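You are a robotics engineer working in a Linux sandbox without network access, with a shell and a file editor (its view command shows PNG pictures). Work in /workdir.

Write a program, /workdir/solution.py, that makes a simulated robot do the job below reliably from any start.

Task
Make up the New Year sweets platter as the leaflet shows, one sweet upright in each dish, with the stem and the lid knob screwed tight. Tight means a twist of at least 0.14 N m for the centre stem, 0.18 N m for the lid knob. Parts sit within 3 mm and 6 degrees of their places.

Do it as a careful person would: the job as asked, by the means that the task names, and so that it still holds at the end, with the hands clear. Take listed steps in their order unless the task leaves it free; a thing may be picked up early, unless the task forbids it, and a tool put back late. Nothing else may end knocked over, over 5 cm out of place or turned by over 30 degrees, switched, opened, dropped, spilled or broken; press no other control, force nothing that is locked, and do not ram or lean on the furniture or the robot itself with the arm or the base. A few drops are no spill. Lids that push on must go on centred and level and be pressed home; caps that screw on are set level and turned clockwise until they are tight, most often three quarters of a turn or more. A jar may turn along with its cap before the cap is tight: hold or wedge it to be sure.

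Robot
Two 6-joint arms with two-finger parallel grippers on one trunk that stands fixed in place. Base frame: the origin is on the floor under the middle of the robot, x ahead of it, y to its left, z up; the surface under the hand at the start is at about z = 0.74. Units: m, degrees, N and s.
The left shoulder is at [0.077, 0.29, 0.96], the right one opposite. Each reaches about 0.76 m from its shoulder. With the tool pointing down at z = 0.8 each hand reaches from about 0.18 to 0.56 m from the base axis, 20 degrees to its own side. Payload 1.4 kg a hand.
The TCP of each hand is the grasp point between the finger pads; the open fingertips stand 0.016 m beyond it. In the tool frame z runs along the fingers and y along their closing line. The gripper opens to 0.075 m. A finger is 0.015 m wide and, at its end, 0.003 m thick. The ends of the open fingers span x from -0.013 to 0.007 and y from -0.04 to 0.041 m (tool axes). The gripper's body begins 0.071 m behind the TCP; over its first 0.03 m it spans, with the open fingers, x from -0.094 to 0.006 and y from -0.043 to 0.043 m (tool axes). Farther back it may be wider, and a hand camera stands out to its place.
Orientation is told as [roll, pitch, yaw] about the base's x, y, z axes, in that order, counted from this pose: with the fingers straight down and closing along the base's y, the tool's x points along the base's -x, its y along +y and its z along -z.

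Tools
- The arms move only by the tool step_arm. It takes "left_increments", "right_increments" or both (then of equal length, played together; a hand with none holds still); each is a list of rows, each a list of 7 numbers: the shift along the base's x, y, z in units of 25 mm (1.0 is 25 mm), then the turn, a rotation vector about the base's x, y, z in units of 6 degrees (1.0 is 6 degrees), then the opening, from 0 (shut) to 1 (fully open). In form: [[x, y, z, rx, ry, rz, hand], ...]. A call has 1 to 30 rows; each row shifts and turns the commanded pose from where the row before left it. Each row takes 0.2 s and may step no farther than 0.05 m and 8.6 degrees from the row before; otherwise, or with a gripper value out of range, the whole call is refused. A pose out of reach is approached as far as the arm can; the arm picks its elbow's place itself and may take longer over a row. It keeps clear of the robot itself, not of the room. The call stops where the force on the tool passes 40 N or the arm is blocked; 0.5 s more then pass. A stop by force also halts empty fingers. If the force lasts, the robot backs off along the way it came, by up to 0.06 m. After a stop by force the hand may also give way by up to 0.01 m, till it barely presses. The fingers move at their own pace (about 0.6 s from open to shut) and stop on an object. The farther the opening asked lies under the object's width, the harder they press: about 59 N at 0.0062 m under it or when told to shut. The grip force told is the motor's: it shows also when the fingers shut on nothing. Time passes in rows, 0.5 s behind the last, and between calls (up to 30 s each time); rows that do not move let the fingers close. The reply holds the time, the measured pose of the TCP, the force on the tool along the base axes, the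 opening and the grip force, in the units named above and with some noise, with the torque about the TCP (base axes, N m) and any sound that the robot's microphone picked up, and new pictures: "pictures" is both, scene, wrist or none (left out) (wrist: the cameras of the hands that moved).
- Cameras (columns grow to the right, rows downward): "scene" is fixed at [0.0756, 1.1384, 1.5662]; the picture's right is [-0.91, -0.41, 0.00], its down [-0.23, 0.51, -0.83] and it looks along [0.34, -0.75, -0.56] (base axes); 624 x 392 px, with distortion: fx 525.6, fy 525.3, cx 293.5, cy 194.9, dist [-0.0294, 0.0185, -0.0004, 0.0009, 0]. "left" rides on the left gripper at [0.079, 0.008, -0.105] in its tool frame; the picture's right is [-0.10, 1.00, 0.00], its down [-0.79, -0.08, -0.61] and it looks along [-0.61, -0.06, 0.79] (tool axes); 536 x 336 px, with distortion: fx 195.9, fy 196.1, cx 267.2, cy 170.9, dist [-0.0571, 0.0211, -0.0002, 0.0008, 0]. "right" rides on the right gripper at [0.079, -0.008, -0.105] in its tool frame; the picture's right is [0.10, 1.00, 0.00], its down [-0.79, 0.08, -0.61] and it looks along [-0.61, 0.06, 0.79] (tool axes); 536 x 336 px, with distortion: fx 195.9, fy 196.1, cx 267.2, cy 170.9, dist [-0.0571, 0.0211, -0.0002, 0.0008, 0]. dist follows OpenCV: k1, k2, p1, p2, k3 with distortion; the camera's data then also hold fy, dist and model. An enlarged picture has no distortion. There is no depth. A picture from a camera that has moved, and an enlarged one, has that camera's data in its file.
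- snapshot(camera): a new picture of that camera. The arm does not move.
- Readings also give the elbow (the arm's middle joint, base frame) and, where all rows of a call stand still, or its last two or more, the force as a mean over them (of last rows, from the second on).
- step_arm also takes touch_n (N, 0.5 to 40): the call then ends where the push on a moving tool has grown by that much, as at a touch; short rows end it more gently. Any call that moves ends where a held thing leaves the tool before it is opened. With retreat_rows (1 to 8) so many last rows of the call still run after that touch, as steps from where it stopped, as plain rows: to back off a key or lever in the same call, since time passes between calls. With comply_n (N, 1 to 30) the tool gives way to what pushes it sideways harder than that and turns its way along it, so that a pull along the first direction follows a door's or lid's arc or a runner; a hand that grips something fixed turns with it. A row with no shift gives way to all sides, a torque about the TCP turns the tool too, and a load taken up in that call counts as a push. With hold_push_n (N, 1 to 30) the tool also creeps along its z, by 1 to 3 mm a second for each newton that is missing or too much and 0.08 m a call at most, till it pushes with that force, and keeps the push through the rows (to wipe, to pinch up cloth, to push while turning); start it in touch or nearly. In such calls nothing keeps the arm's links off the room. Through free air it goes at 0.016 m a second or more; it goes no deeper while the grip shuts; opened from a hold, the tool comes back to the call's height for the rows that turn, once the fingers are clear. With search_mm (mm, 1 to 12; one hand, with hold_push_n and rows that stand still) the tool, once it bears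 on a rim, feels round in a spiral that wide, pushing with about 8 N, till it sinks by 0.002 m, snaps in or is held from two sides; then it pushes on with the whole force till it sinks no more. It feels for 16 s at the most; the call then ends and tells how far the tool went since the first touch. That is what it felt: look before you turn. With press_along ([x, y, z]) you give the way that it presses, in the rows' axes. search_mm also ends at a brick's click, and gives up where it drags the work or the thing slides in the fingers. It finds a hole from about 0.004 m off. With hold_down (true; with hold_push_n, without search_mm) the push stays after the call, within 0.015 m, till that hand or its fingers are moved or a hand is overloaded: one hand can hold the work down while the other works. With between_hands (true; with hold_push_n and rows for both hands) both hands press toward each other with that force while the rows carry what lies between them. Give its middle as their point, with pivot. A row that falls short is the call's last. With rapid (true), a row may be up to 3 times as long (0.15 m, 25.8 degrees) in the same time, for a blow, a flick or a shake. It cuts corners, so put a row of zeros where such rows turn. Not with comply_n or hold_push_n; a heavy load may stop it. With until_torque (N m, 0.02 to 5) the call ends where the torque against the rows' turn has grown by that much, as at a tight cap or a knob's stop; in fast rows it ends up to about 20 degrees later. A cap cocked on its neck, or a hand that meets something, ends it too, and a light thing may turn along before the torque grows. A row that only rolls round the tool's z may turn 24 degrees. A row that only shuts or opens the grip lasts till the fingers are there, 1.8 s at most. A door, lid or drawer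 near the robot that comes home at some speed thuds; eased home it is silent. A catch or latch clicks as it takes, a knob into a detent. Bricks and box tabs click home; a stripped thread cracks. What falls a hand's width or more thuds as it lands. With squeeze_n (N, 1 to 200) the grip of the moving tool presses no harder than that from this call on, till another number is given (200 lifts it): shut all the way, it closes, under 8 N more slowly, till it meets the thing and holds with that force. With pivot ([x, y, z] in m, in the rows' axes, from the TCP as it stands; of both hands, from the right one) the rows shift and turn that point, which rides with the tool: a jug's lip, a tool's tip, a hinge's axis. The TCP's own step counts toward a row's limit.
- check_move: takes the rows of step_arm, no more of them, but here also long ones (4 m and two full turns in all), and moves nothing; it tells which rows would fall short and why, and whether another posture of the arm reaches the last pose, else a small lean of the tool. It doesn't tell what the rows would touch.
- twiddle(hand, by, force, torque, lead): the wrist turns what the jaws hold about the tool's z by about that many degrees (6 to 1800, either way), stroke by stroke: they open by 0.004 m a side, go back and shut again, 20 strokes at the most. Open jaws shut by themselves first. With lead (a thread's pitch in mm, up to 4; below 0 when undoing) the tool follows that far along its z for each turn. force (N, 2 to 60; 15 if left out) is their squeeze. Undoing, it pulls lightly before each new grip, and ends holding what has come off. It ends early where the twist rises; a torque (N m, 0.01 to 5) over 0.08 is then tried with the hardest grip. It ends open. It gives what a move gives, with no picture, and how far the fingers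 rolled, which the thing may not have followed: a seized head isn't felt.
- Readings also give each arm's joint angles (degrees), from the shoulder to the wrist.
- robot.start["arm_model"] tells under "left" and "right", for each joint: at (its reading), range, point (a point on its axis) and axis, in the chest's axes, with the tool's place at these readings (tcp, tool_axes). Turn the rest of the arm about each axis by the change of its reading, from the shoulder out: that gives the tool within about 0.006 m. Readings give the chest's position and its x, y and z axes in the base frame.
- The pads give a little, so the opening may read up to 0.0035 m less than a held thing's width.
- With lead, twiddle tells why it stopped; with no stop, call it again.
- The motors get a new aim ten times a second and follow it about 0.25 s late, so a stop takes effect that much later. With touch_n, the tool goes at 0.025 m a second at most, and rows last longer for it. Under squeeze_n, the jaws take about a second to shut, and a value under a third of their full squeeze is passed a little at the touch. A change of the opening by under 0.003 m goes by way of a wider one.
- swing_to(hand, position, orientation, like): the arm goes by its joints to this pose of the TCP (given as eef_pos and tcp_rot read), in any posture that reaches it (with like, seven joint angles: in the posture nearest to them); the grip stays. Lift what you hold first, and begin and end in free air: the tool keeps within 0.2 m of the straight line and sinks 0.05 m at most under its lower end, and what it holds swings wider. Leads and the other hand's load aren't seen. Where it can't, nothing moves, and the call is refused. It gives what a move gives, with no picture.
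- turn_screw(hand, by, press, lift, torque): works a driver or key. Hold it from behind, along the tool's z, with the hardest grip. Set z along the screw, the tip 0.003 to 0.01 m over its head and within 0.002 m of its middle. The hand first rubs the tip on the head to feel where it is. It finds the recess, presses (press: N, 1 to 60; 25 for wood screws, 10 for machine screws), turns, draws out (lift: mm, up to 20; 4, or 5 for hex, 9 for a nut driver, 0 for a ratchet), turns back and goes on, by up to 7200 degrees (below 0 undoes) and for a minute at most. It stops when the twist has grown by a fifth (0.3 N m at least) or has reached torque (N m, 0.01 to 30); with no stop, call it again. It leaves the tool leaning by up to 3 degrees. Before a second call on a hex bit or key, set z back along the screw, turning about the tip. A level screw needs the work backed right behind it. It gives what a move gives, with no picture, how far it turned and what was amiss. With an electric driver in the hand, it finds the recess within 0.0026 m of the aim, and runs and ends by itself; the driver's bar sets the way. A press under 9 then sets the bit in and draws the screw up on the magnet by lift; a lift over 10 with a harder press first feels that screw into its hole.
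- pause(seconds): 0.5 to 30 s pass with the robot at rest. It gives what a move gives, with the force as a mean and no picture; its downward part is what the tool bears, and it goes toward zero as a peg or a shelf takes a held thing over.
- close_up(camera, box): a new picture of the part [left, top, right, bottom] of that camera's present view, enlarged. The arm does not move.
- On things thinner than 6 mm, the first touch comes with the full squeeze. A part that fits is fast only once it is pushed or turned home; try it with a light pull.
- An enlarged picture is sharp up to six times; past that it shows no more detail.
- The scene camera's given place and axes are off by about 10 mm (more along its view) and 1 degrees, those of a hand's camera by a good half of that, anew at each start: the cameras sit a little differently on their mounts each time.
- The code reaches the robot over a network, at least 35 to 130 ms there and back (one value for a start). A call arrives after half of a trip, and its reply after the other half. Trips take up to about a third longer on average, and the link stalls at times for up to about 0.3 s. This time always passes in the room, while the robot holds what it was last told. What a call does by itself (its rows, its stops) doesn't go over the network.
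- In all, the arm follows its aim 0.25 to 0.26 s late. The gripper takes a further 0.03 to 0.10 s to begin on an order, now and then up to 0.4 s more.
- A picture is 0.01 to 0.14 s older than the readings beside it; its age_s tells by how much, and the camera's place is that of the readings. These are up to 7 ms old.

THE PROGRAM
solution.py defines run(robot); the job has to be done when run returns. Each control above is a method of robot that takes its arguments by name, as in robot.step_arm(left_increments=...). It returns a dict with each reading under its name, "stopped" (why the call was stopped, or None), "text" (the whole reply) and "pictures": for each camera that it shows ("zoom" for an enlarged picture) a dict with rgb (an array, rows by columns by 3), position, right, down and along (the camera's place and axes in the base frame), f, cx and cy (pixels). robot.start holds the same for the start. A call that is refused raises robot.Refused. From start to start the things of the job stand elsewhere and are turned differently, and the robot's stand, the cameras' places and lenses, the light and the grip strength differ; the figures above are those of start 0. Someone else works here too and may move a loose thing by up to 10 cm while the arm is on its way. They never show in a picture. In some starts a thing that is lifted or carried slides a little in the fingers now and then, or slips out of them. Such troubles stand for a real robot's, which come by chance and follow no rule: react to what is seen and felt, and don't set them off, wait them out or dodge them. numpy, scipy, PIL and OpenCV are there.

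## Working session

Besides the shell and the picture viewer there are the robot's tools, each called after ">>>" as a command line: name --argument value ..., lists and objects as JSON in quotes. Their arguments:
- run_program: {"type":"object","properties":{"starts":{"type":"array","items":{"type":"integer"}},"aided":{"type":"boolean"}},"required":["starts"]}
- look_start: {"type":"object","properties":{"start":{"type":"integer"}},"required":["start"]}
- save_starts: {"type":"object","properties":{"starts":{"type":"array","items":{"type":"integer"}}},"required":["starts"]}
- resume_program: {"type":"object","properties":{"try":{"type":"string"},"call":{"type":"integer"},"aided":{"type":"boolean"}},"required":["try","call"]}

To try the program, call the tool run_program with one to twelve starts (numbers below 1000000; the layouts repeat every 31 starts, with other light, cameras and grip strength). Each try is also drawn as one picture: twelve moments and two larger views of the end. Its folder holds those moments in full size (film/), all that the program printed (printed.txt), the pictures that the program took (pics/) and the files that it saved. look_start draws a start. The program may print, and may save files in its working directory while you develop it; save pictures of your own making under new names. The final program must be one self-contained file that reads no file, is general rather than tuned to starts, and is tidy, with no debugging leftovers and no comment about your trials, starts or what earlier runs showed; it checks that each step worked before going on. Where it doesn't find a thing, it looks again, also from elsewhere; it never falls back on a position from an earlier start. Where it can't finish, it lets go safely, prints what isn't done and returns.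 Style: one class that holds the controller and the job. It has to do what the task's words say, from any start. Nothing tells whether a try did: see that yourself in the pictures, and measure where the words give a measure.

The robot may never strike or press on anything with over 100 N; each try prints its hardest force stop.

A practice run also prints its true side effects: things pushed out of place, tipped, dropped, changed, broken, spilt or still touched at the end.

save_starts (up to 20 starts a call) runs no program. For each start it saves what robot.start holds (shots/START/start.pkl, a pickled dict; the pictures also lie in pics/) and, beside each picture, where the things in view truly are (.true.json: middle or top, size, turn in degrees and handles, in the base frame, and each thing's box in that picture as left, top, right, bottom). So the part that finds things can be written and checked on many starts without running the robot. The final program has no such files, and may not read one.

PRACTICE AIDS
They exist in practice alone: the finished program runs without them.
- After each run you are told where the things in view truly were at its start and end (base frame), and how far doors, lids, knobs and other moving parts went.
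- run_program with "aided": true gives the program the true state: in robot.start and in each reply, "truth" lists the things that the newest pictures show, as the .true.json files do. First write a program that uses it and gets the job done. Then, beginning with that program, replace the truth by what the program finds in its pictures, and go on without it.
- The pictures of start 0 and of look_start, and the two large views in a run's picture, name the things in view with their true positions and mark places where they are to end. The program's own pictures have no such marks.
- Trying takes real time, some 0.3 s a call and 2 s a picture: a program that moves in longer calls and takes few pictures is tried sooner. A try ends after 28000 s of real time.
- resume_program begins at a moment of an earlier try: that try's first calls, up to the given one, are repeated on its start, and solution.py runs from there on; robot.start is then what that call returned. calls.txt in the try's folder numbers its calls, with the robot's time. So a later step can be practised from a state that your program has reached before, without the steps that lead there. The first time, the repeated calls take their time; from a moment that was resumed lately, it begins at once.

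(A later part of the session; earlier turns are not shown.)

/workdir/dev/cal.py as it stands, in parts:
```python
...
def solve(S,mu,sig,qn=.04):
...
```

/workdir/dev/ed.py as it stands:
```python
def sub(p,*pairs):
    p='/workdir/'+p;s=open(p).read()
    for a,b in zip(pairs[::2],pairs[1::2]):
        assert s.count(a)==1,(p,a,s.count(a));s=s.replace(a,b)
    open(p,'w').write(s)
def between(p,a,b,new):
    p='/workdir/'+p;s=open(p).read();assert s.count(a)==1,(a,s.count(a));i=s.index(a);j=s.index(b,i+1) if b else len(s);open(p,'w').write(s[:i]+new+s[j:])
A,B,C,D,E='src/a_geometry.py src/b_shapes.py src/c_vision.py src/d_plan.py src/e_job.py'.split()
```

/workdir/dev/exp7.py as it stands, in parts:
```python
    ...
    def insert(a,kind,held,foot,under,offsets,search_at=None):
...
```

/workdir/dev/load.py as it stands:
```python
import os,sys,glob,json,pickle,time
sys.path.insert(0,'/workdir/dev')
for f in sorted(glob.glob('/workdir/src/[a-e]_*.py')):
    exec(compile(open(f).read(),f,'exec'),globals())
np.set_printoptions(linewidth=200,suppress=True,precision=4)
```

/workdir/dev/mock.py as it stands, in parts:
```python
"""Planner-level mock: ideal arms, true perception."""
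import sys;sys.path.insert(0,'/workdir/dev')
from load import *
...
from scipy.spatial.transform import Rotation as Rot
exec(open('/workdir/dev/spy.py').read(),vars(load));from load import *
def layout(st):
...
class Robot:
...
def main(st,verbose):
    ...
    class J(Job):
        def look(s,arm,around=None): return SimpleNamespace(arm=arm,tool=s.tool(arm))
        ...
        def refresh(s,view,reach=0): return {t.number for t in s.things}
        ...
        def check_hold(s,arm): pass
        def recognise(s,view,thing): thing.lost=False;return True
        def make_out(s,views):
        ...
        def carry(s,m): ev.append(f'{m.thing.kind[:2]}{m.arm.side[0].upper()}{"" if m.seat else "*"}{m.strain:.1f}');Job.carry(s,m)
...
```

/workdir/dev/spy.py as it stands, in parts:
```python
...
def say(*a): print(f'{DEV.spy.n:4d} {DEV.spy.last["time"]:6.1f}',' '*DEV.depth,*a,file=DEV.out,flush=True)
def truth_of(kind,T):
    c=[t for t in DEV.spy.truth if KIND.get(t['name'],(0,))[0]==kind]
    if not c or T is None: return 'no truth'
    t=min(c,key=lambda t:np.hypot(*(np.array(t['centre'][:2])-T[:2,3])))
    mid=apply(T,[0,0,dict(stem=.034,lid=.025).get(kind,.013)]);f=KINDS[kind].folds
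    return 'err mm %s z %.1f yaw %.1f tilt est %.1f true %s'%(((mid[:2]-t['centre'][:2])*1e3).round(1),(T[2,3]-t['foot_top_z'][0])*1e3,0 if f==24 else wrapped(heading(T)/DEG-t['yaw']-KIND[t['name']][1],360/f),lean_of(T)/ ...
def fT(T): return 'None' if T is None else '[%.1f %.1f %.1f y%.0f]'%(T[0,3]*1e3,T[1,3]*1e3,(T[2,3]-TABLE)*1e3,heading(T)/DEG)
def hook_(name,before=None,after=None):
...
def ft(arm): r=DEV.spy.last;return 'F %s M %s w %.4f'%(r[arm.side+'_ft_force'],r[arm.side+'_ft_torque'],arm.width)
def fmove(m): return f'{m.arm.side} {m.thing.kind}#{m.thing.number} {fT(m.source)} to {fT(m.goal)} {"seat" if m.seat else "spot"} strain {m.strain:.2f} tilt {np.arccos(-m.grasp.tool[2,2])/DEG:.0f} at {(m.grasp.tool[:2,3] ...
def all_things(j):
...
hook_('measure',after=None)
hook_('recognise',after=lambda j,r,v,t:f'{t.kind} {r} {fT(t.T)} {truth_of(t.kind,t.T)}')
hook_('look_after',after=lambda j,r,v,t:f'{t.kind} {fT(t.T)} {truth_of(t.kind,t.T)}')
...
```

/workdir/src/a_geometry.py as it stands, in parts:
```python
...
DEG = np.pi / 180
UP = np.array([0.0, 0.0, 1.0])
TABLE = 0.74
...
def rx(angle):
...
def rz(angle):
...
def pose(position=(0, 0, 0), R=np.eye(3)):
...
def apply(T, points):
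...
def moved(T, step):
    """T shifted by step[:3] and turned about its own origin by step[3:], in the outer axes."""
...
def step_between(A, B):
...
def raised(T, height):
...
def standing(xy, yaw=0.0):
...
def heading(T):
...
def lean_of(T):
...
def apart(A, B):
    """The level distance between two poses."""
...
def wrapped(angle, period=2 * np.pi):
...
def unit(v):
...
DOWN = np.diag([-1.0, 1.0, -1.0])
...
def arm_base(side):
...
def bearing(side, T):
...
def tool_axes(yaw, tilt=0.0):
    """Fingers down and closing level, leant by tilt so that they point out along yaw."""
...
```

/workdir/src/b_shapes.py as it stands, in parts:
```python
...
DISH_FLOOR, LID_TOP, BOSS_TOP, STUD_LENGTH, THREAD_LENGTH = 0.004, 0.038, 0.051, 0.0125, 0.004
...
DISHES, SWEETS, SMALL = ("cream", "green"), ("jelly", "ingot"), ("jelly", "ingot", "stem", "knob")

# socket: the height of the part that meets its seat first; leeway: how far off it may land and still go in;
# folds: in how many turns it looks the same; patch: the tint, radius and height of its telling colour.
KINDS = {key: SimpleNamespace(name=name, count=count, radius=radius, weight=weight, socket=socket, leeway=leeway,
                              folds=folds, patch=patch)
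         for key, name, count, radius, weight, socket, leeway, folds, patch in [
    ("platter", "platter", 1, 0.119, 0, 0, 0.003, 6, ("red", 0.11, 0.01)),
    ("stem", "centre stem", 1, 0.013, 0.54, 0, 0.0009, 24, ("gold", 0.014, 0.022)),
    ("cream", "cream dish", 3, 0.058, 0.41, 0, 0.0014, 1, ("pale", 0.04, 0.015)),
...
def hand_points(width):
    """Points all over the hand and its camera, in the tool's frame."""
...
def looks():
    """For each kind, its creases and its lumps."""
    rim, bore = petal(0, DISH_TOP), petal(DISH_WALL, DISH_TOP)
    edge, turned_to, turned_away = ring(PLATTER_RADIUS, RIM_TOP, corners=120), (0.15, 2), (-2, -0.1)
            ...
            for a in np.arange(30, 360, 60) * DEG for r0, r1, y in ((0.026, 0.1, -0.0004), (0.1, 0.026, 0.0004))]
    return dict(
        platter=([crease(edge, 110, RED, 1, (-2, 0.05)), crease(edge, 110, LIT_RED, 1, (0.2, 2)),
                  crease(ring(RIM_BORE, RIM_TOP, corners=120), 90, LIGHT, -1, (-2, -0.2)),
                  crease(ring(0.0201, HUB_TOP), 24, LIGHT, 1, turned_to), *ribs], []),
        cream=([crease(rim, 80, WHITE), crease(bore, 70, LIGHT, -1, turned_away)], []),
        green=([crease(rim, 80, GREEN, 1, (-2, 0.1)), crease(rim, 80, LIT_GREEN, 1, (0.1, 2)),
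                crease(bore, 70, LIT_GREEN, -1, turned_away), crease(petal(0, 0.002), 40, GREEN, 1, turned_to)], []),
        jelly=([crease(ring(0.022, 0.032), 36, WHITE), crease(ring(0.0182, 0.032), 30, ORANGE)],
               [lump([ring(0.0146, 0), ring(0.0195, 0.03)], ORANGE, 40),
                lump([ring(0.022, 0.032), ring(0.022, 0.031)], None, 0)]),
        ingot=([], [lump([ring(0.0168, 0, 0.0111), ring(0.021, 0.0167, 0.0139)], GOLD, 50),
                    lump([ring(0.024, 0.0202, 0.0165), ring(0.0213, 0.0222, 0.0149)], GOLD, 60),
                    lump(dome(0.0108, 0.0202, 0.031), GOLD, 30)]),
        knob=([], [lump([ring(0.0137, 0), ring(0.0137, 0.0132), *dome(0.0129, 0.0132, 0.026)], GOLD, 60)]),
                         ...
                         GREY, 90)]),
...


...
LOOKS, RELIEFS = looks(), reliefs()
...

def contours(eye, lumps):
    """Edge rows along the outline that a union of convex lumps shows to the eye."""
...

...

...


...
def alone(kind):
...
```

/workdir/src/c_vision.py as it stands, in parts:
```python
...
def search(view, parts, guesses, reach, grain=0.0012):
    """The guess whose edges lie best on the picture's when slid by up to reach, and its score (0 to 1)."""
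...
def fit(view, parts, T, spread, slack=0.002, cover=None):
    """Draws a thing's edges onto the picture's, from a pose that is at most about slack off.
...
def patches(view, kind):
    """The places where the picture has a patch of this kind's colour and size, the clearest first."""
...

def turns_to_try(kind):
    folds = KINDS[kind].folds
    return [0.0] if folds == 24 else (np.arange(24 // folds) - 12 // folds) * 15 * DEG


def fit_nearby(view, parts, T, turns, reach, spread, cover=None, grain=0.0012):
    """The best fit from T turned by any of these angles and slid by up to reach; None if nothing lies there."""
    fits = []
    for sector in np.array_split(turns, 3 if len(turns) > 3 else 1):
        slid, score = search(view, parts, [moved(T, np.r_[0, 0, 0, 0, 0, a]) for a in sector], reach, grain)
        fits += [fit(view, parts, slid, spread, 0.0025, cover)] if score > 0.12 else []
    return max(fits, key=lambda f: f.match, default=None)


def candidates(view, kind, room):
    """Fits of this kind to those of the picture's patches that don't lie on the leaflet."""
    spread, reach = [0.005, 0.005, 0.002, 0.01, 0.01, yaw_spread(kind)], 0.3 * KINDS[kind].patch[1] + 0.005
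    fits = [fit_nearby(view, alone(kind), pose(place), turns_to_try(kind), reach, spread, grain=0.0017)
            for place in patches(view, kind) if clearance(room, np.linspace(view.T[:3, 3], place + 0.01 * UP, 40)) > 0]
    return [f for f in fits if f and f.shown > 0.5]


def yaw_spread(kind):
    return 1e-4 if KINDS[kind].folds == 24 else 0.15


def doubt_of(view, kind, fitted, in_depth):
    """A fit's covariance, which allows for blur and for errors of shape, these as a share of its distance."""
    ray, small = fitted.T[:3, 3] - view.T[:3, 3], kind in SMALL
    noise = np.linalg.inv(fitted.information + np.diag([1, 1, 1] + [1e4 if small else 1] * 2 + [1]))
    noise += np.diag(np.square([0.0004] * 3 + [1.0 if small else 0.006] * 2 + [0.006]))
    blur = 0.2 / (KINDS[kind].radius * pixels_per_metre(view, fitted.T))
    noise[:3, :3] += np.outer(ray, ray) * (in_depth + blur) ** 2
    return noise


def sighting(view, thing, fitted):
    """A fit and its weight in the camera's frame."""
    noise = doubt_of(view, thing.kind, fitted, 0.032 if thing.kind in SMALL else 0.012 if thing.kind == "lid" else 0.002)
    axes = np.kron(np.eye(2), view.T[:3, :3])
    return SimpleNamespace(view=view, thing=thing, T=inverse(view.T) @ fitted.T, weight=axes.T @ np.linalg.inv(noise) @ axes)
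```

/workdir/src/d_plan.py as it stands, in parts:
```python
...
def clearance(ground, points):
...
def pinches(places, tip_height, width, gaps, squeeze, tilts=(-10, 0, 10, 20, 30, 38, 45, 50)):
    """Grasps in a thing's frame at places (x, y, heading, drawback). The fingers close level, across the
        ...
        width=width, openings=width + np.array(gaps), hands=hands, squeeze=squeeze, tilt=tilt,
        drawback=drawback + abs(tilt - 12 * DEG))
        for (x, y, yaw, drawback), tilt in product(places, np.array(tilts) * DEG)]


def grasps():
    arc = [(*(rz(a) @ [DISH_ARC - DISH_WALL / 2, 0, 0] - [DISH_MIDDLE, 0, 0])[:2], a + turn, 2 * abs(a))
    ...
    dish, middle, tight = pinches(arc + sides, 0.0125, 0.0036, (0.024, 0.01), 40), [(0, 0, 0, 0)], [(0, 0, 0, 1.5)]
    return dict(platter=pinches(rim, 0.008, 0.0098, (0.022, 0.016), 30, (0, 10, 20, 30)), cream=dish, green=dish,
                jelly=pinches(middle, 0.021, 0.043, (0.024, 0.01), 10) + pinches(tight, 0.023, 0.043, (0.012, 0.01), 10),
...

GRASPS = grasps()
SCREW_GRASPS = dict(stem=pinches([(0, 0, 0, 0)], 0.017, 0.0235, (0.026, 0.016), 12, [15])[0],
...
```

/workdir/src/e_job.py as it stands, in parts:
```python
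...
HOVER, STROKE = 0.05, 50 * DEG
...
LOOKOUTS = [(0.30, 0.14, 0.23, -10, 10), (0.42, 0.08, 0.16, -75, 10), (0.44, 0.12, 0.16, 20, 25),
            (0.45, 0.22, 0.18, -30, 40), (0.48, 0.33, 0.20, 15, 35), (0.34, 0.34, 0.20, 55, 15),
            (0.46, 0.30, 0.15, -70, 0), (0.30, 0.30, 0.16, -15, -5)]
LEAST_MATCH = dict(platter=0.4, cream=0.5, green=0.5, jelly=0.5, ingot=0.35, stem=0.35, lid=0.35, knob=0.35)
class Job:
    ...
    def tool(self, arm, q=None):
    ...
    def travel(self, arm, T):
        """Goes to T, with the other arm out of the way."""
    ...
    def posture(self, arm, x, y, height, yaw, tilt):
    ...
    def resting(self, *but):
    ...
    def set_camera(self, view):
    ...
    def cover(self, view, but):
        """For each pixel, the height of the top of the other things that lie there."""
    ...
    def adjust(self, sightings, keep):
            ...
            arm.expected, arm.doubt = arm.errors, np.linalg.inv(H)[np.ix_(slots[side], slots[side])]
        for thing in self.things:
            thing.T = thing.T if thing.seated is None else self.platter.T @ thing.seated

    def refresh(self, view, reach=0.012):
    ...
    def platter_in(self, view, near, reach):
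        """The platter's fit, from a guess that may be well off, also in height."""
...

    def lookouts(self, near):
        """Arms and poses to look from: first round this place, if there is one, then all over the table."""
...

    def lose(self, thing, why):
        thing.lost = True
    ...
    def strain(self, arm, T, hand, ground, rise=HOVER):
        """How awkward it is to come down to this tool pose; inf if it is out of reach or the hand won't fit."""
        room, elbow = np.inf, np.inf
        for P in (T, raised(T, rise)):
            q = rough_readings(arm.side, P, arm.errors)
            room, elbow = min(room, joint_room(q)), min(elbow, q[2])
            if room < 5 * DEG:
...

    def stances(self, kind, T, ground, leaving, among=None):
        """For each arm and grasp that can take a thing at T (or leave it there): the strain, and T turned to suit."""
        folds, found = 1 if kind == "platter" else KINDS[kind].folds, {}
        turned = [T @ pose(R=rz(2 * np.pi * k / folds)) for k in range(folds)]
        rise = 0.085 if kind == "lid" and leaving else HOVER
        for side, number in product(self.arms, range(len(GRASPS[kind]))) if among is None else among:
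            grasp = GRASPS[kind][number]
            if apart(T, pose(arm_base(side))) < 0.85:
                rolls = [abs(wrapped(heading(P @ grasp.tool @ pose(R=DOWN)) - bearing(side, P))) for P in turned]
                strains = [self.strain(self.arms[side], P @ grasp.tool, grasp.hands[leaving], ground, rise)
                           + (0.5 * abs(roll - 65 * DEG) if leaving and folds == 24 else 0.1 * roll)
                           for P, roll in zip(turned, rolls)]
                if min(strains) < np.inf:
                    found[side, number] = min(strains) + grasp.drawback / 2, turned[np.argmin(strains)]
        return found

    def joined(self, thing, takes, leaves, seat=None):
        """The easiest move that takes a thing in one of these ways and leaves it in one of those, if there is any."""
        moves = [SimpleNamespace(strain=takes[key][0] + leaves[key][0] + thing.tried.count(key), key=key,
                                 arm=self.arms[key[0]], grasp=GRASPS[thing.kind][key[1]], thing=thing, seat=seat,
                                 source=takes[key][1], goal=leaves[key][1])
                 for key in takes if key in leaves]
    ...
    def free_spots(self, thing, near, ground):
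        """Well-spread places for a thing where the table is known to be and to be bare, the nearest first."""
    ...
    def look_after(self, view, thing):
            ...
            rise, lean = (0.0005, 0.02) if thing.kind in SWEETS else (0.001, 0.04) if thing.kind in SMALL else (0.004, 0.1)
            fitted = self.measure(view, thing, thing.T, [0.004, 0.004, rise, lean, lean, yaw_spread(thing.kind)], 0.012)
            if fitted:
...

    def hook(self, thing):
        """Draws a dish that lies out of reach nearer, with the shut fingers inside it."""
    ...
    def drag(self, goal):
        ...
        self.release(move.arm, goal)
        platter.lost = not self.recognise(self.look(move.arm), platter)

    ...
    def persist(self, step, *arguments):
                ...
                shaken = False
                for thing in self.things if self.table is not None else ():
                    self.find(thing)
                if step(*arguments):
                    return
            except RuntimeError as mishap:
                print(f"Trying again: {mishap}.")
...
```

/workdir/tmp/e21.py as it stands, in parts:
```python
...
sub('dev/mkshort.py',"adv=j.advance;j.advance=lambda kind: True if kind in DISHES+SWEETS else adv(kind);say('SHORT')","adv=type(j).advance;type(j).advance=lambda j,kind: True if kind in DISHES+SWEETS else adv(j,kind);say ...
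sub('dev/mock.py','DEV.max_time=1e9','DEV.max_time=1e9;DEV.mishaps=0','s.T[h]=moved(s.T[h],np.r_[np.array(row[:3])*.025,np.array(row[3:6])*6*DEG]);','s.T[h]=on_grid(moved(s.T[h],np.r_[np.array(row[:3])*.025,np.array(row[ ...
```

View /workdir/tmp/v.png

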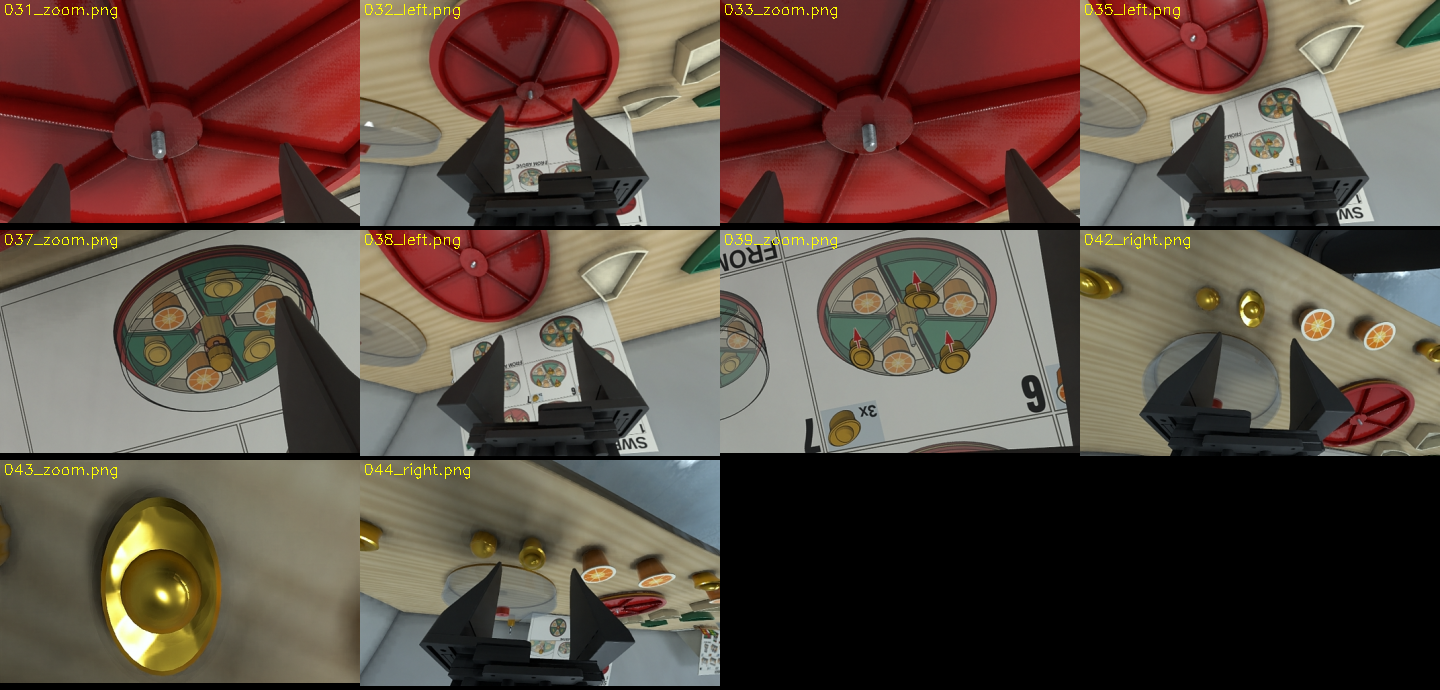

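```bash
cd /workdir; cat > tmp/ed5.py <<'EOF'
import sys;sys.path.insert(0,'/workdir/dev')
from ed import *
sub(B,'''
# socket: the height''','''LEANS = dict(jelly=(77, 180), ingot=(75, 142), stem=(90,), knob=(90,))  # at which a fallen thing comes to rest

# socket: the height''',
'''def contours(eye, lumps):''','''def middle_of(kind):
    return KINDS[kind].patch[2] * UP


def laid(kind, T):
    """A small thing's pose, raised or lowered until it touches the table."""
    return raised(T, TABLE - min(apply(T, points)[:, 2].min() for points, _, _ in LOOKS[kind][1]))


def lying(kind, place, yaw, lean):
    """The pose of a thing that is tipped about its x, with its middle at this place."""
    return pose(place, rz(yaw) @ rx(lean)) @ pose(-middle_of(kind))


def contours(eye, lumps):''')
between(C,'def turns_to_try(kind):','def doubt_of(','''def turns_to_try(kind):
    folds = KINDS[kind].folds
    return [0.0] if folds == 24 else (np.arange(24 // folds) - 12 // folds) * 15 * DEG


def fit_nearby(view, parts, T, turns, reach, spread, cover=None, grain=0.0012):
    """The best fit from T turned by any of these angles and slid by up to reach; None if nothing lies there."""
    fits = []
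    for sector in np.array_split(turns, 3 if len(turns) > 3 else 1):
        slid, score = search(view, parts, [moved(T, np.r_[0, 0, 0, 0, 0, a]) for a in sector], reach, grain)
        fits += [fit(view, parts, slid, spread, 0.0025, cover)] if score > 0.12 else []
    return max(fits, key=lambda f: f.match, default=None)


def places_of(view, kind, room):
    """Those of the picture's patches for this kind that don't lie on the leaflet."""
    return [place for place in patches(view, kind)
            if clearance(room, np.linspace(view.T[:3, 3], place + 0.01 * UP, 40)) > 0]


def candidates(view, kind, room):
    """Fits of an upright thing of this kind to the picture's patches."""
    spread, reach = [0.005, 0.005, 0.002, 0.01, 0.01, yaw_spread(kind)], 0.3 * KINDS[kind].patch[1] + 0.005
    fits = [fit_nearby(view, alone(kind), pose(place), turns_to_try(kind), reach, spread, grain=0.0017)
            for place in places_of(view, kind, room)]
    return [f for f in fits if f and f.shown > 0.5]


def yaw_spread(kind, T=np.eye(4)):
    return 1e-4 if KINDS[kind].folds == 24 and lean_of(T) < 15 * DEG else 0.15


def fit_together(views, covers, kind, T):
    """Fits a thing to several views at once. Tells its pose and how well that suits them."""
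    for slack, give in ((0.004, 0.15), (0.002, 0.1), (0.0015, 0.01)):
        spread = [give / 30 + 0.0007] * 3 + [give] * 2 + [min(give, yaw_spread(kind, T))]
        fits = [fit(view, alone(kind), T, spread, slack, cover) for view, cover in zip(views, covers)]
        weights = [np.linalg.inv(np.linalg.inv(f.information + np.eye(6)) + np.diag(np.repeat([0.001, 0.03], 3) ** 2))
                   * f.match ** 2 for f in fits]
        T = moved(T, np.linalg.solve(sum(weights) + np.diag(1 / np.square(spread)),
                                     sum(W @ step_between(T, f.T) for W, f in zip(weights, fits))))
    return T, sum(f.match * f.shown for f in fits) / max(0.4 * len(fits), sum(f.shown for f in fits))


def attitude(views, covers, kind, place):
    """The pose of a thing that stands, leans or lies with its middle near this place, and how well it suits."""
    turns = [(yaw, 0) for yaw in turns_to_try(kind)]
    for lean in np.array([25, 50, 75, 92, 115, 142, 180] if kind in SMALL else []) * DEG:
        count = int(18 * np.sin(lean)) + 1 if KINDS[kind].folds == 24 else 18
        turns += [(yaw, lean) for yaw in np.arange(count) * 2 * np.pi / count]
    tries = []
    for yaw, lean in turns:
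        slid = [search(view, alone(kind), [lying(kind, place, yaw, lean)], 0.018, 0.0015) for view in views]
        sights = [unit(apply(T, middle_of(kind)) - view.T[:3, 3]) for view, (T, _) in zip(views, slid)]
        across = [(np.eye(3) - np.outer(sight, sight)) * score for sight, (_, score) in zip(sights, slid)]
        crossing = np.linalg.solve(sum(across) + 1e-3 * np.eye(3),
                                   sum(A @ view.T[:3, 3] for A, view in zip(across, views)) + 1e-3 * place)
        tries.append((sum(score for _, score in slid) + 0.1 * (lean == 0), lying(kind, crossing, yaw, lean)))
    tries.sort(key=lambda item: -item[0])
    return max((fit_together(views, covers, kind, T) for _, T in tries[:6]), key=lambda item: item[1])


def settled(kind, T):
    """A measured pose, set square on the table where it nearly is; a round thing gets a level x."""
    lean, middle = lean_of(T), apply(T, middle_of(kind))
    if lean < (14 if kind in SMALL else 3) * DEG:
        T = lying(kind, middle, heading(T), 0)
        return standing(middle[:2], heading(T)) if T[2, 3] < TABLE + 0.0045 else T
    if KINDS[kind].folds == 24:
        T = lying(kind, middle, np.arctan2(T[0, 2], -T[1, 2]), lean)
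    return laid(kind, T) if kind in SMALL and T[2, 3] < laid(kind, T)[2, 3] + 0.004 else T


''')
sub(D,'''        drawback=drawback + abs(tilt - 12 * DEG))''','''        drawback=drawback + abs(tilt - 12 * DEG), tumbling=False)''',
'''def grasps():''','''def tumbles(height, width, squeeze):
    """Grasps for a fallen thing, from all round a line through it at this height."""
    found = pinches([(0, 0, np.pi / 2, 0)], 0, width, (0.016, 0.012), squeeze, range(-165, 166, 5))
    for grasp in found:
        grasp.tool = pose(height * UP, grasp.tool[:3, :3]) @ pose([0.001, 0, -0.01])
        grasp.drawback, grasp.tumbling = 0, True
    return found


def grasps():''')
between(D,'    return dict(platter=pinches(rim','GRASPS = grasps()','''    return dict(
        platter=pinches(rim, 0.008, 0.0098, (0.022, 0.016), 30, (0, 10, 20, 30)), cream=dish, green=dish,
        jelly=[*pinches(middle, 0.021, 0.043, (0.024, 0.01), 10), *pinches(tight, 0.023, 0.043, (0.012, 0.01), 10),
               *tumbles(0.0305, 0.043, 12)],
        ingot=[*pinches(middle, 0.011, 0.032, (0.024, 0.009), 10), *pinches(tight, 0.015, 0.032, (0.012, 0.009), 10),
               *pinches([(0, 0, np.pi / 2, 0.8)], 0.012, 0.047, (0.022, 0.007), 10), *tumbles(0.0202, 0.0465, 12)],
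        stem=[*pinches(middle, 0.015, 0.0235, (0.026, 0.018), 45), *pinches(tight, 0.022, 0.0235, (0.014, 0.012), 45),
              *pinches([(0, 0, 0, 3)], 0.048, 0.0056, (0.03, 0.02), 20, (30, 38, 45, 50)), *tumbles(0.023, 0.0235, 45)],
        knob=[*pinches(middle, 0.0035, 0.027, (0.024, 0.016), 45), *tumbles(0.0105, 0.027, 45)],
        lid=pinches(middle, LID_TOP + 0.0025, 0.0285, (0.024, 0.016), 40))


''')
between(E,'    def lookouts(self, near):','    def lose(self','''    def lookouts_round(self, near):
        """Arms and poses from which to look at a place from several sides, the near ones first."""
        arm = min(self.arms.values(), key=lambda arm: apart(near, pose(arm_base(arm.side))) + 0.08 * arm.parked)
        swing, far = bearing(arm.side, near), apart(near, pose(arm_base(arm.side)))
        tilt, ground = np.clip(150 * (far - 0.33), 0, 40) * DEG, self.ground(0.02)
        for (height, back), roll in product(((0.12, 0.01), (0.18, 0.08)), (0, 65, -65)):
            out = np.clip(far - back - height * np.tan(tilt), 0.2, 0.56)
            place = arm_base(arm.side)[:2] + out * rz(swing)[:2, 0]
            T = pose([*place, TABLE + height], tool_axes(swing, tilt) @ rz(roll * DEG))
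            if self.strain(arm, T, hand_points(0.075), ground, 0) < np.inf:
                yield arm, T

    def look_from(self, arm, T):
        arm.opening = arm.opening if arm.thing else 0.075
        self.travel(arm, T)
        view = self.look(arm)
        self.refresh(view)
        return view

    def find(self, thing):
        """Looks for a thing that is lost: first round its last place, then all over the table."""
        tried, everywhere = [], [(arm, self.posture(arm, *lookout)) for arm in self.arms.values() for lookout in LOOKOUTS]
        for arm, T in ([] if thing.T is None else [*self.lookouts_round(thing.T)]) + everywhere:
            view = self.look_from(arm, T)
            if thing is self.platter:
                self.regain_platter(view)
            for place in self.leads(view, thing) if thing.lost and thing is not self.platter else ():
                if thing.lost and sum(np.linalg.norm(place - other) < 0.03 for other in tried) < 2:
                    tried.append(place)
                    self.examine(thing, place)
            if not thing.lost:
                return
        raise LookupError(f"a {KINDS[thing.kind].name} is not to be found")

    def regain_platter(self, view):
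        fitted = self.platter_in(view, self.platter.T, 0.12)
        self.platter.lost = not fitted
        if fitted:
            self.platter.T = standing(fitted.T[:2, 3], heading(fitted.T))

    def leads(self, view, thing):
        """The places where a picture shows what may be this thing's middle, the likeliest first."""
        kind = thing.kind
        found = [(f.match, apply(f.T, middle_of(kind))) for f in candidates(view, kind, self.room)]
        for place, lean in product(places_of(view, kind, self.room) if kind in SMALL else (), LEANS.get(kind, ())):
            guesses = [lying(kind, place + 0.018 * UP, yaw * DEG, lean * DEG) for yaw in range(0, 360, 20)]
            f = fit(view, alone(kind), search(view, alone(kind), guesses, 0.012)[0], [0.005] * 3 + [0.2] * 3)
            found += [(f.match, apply(f.T, middle_of(kind)))] if f.shown > 0.4 else []
        peers = [t for t in self.resting(self.platter) if (t.kind in SMALL) == (kind in SMALL)]
        return [place for match, place in sorted(found, key=lambda item: -item[0])
                if match > 0.55 and all(np.linalg.norm(apply(t.T, middle_of(t.kind)) - place) > 0.028 for t in peers)]

    def examine(self, thing, place):
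        """Looks at a place from several sides, to learn whether the thing is there, and how it stands or lies."""
        views = []
        for arm, T in [*self.lookouts_round(pose(place))][:3]:
            self.look_from(arm, T)
            views.append(self.look(arm, place + (KINDS[thing.kind].radius + 0.03) * np.vstack([np.eye(3), -np.eye(3)])))
        for view in views:
            self.set_camera(view)
        if views:
            T, match = attitude(views, [self.cover(view, thing) for view in views], thing.kind, place)
            if match > LEAST_MATCH[thing.kind] + 0.15:
                thing.T, thing.lost = settled(thing.kind, T), False

''')
between(E,'    def stances(self','    def joined(','''    def stances(self, kind, T, ground, leaving, among=None):
        """For each arm and grasp that can take a thing at T (or leave it there): the strain, and T turned to suit."""
        folds, found = 1 if kind == "platter" else KINDS[kind].folds, {}
        turned = np.array([T @ pose(R=rz(2 * np.pi * k / folds)) for k in range(folds)])
        rise = 0.085 if kind == "lid" and leaving else HOVER
        for side, number in self.keys(kind, False) if among is None else among:
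            grasp, ways = GRASPS[kind][number], []
            tools = turned @ grasp.tool
            for k in np.flatnonzero((np.abs(tools[:, 2, 1]) < 0.25) & (tools[:, 2, 2] < -0.55)):
                roll = abs(wrapped(heading(tools[k, :3, :3] @ DOWN) - bearing(side, T)))
                ways.append((self.strain(self.arms[side], tools[k], grasp.hands[leaving], ground, rise)
                             + (0.5 * abs(roll - 65 * DEG) if leaving and folds == 24 else 0.1 * roll), k))
            strain, k = min(ways, default=(np.inf, 0))
            if strain < np.inf:
                found[side, number] = strain + grasp.drawback / 2, turned[k]
        return found

    def keys(self, kind, tumbling):
        return [(side, k) for side in self.arms for k, grasp in enumerate(GRASPS[kind]) if grasp.tumbling == tumbling]

''')
sub(E,'''        room, elbow = np.inf, np.inf
''','''        room, elbow = np.inf, np.inf
        if apart(T, pose(arm_base(arm.side))) > 0.8:
            return np.inf
''','''        for thing in self.things:
            self.find(thing)
        feet''','''        self.find_lost()
        feet''','''                for thing in self.things if self.table is not None else ():
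                    self.find(thing)
                if step(*arguments):
                    return
''','''                if self.table is not None:
                    self.find_lost()
                fallen = [t for t in self.resting() if t.kind in SMALL and lean_of(t.T) > 12 * DEG]
                if fallen:
                    self.set_upright(fallen[0])
                elif step(*arguments):
                    return
''','''    def regain_platter(self''','''    def find_lost(self):
        for thing in self.things:
            if thing.lost:
                self.find(thing)

    def regain_platter(self''','platter.lost = not self.recognise(self.look(move.arm), platter)','self.regain_platter(self.look(move.arm))',
'''[0.004, 0.004, rise, lean, lean, yaw_spread(thing.kind)], 0.012)''','''[0.004, 0.004, rise, lean, lean, yaw_spread(thing.kind, thing.T)], 0.012)''',
'''    def hook(self, thing):''','''    def set_upright(self, thing):
        """Tips a fallen thing toward upright, or first lays it where there is room for that."""
        kind, keys, ground = thing.kind, self.keys(thing.kind, True), self.ground(0.006, thing)
        spots = self.free_spots(thing, thing.T[:2, 3], ground)

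        def moves(take, lean, spots):
            goals = (laid(kind, lying(kind, [*xy, TABLE], yaw * DEG, lean * DEG))
                     for xy, yaw in product(spots, range(0, 360, 30)))
            found = filter(None, (self.joined(thing, take, self.stances(kind, T, ground, True, take)) for T in goals))
            return sorted(found, key=lambda move: move.strain + 4 * apart(move.source, move.goal))

        take = self.stances(kind, thing.T, self.ground(0.002, thing), False, keys)
        for lean in (0, 15, *LEANS[kind]):
            for move in moves(take, lean, spots)[:40]:
                if lean < lean_of(thing.T) / DEG - 40 or lean < 20 or moves(
                        self.stances(kind, move.goal, ground, False, keys), max(15, lean - 100), [move.goal[:2, 3]]):
                    self.carry(move)
                    thing.lost = True
                    return
        raise LookupError(f"no grasp sets the fallen {KINDS[kind].name} upright")

    def hook(self, thing):''')
sub('dev/spy.py',"""hook_('recognise',after=lambda j,r,v,t:f'{t.kind} {r} {fT(t.T)} {truth_of(t.kind,t.T)}')""",
"""hook_('leads',after=lambda j,r,v,t:f'{t.kind} {[(p*1e3).round().tolist() for p in r]}')
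hook_('examine',after=lambda j,r,t,p:f'{t.kind} lost={t.lost} {fT(t.T)} {truth_of(t.kind,t.T)}')
hook_('set_upright',before=lambda j,t:f'{t.kind} lean {lean_of(t.T)/DEG:.0f}')
_att=attitude
def attitude(*a):
    T,m=_att(*a);say('attitude',a[2],'views',len(a[0]),'match %.2f'%m,fT(T),truth_of(a[2],T));return T,m""",
"""strain {m.strain:.2f} tilt {np.arccos(-m.grasp.tool[2,2])/DEG:.0f} at""","""strain {m.strain:.2f} tilt {m.grasp.tilt/DEG:.0f} lean {lean_of(m.source)/DEG:.0f}>{lean_of(m.goal)/DEG:.0f} at""",
"mid=apply(T,[0,0,dict(stem=.034,lid=.025).get(kind,.013)])","mid=apply(T,[0,0,dict(stem=.034,lid=.025,jelly=.016,ingot=.0155).get(kind,.013)])")
sub('dev/mock.py',"def recognise(s,view,thing): thing.lost=False;return True","def find(s,thing): thing.lost=False\n        def regain_platter(s,view): s.platter.lost=False")
EOF
python3 tmp/ed5.py; cat tmp/rep1.txt tmp/rep2.txt
```

```text
(no output)
```

```bash
cd /workdir; ls; wc -l src/*.py dev/*.py; cat tmp/rep1.txt tmp/rep2.txt | tail -30
```

```text
dev
old
pics
runs
shots
solution.py
src
start0
tmp
   269 src/a_geometry.py
   203 src/b_shapes.py
   251 src/c_vision.py
   112 src/d_plan.py
   943 src/e_job.py
     6 dev/build.py
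    30 dev/cal.py
     8 dev/ed.py
    16 dev/exp1.py
    20 dev/exp10.py
    49 dev/exp2.py
    16 dev/exp3.py
    28 dev/exp4.py
    50 dev/exp5.py
    61 dev/exp6.py
    83 dev/exp7.py
    22 dev/exp8.py
    26 dev/exp9.py
    40 dev/harness.py
    55 dev/kin.py
    24 dev/lib.py
     5 dev/load.py
     6 dev/mkexp.py
     9 dev/mkshort.py
    63 dev/mock.py
    31 dev/mock0.py
     9 dev/mont.py
   133 dev/motion0.py
    15 dev/plot.py
    44 dev/replay.py
    11 dev/report.py
     5 dev/resume.py
    19 dev/resurvey.py
    30 dev/shapefit.py
     5 dev/short.py
    17 dev/show.py
   138 dev/spy.py
    19 dev/vis.py
    77 dev/vis0.py
  2948 total
```

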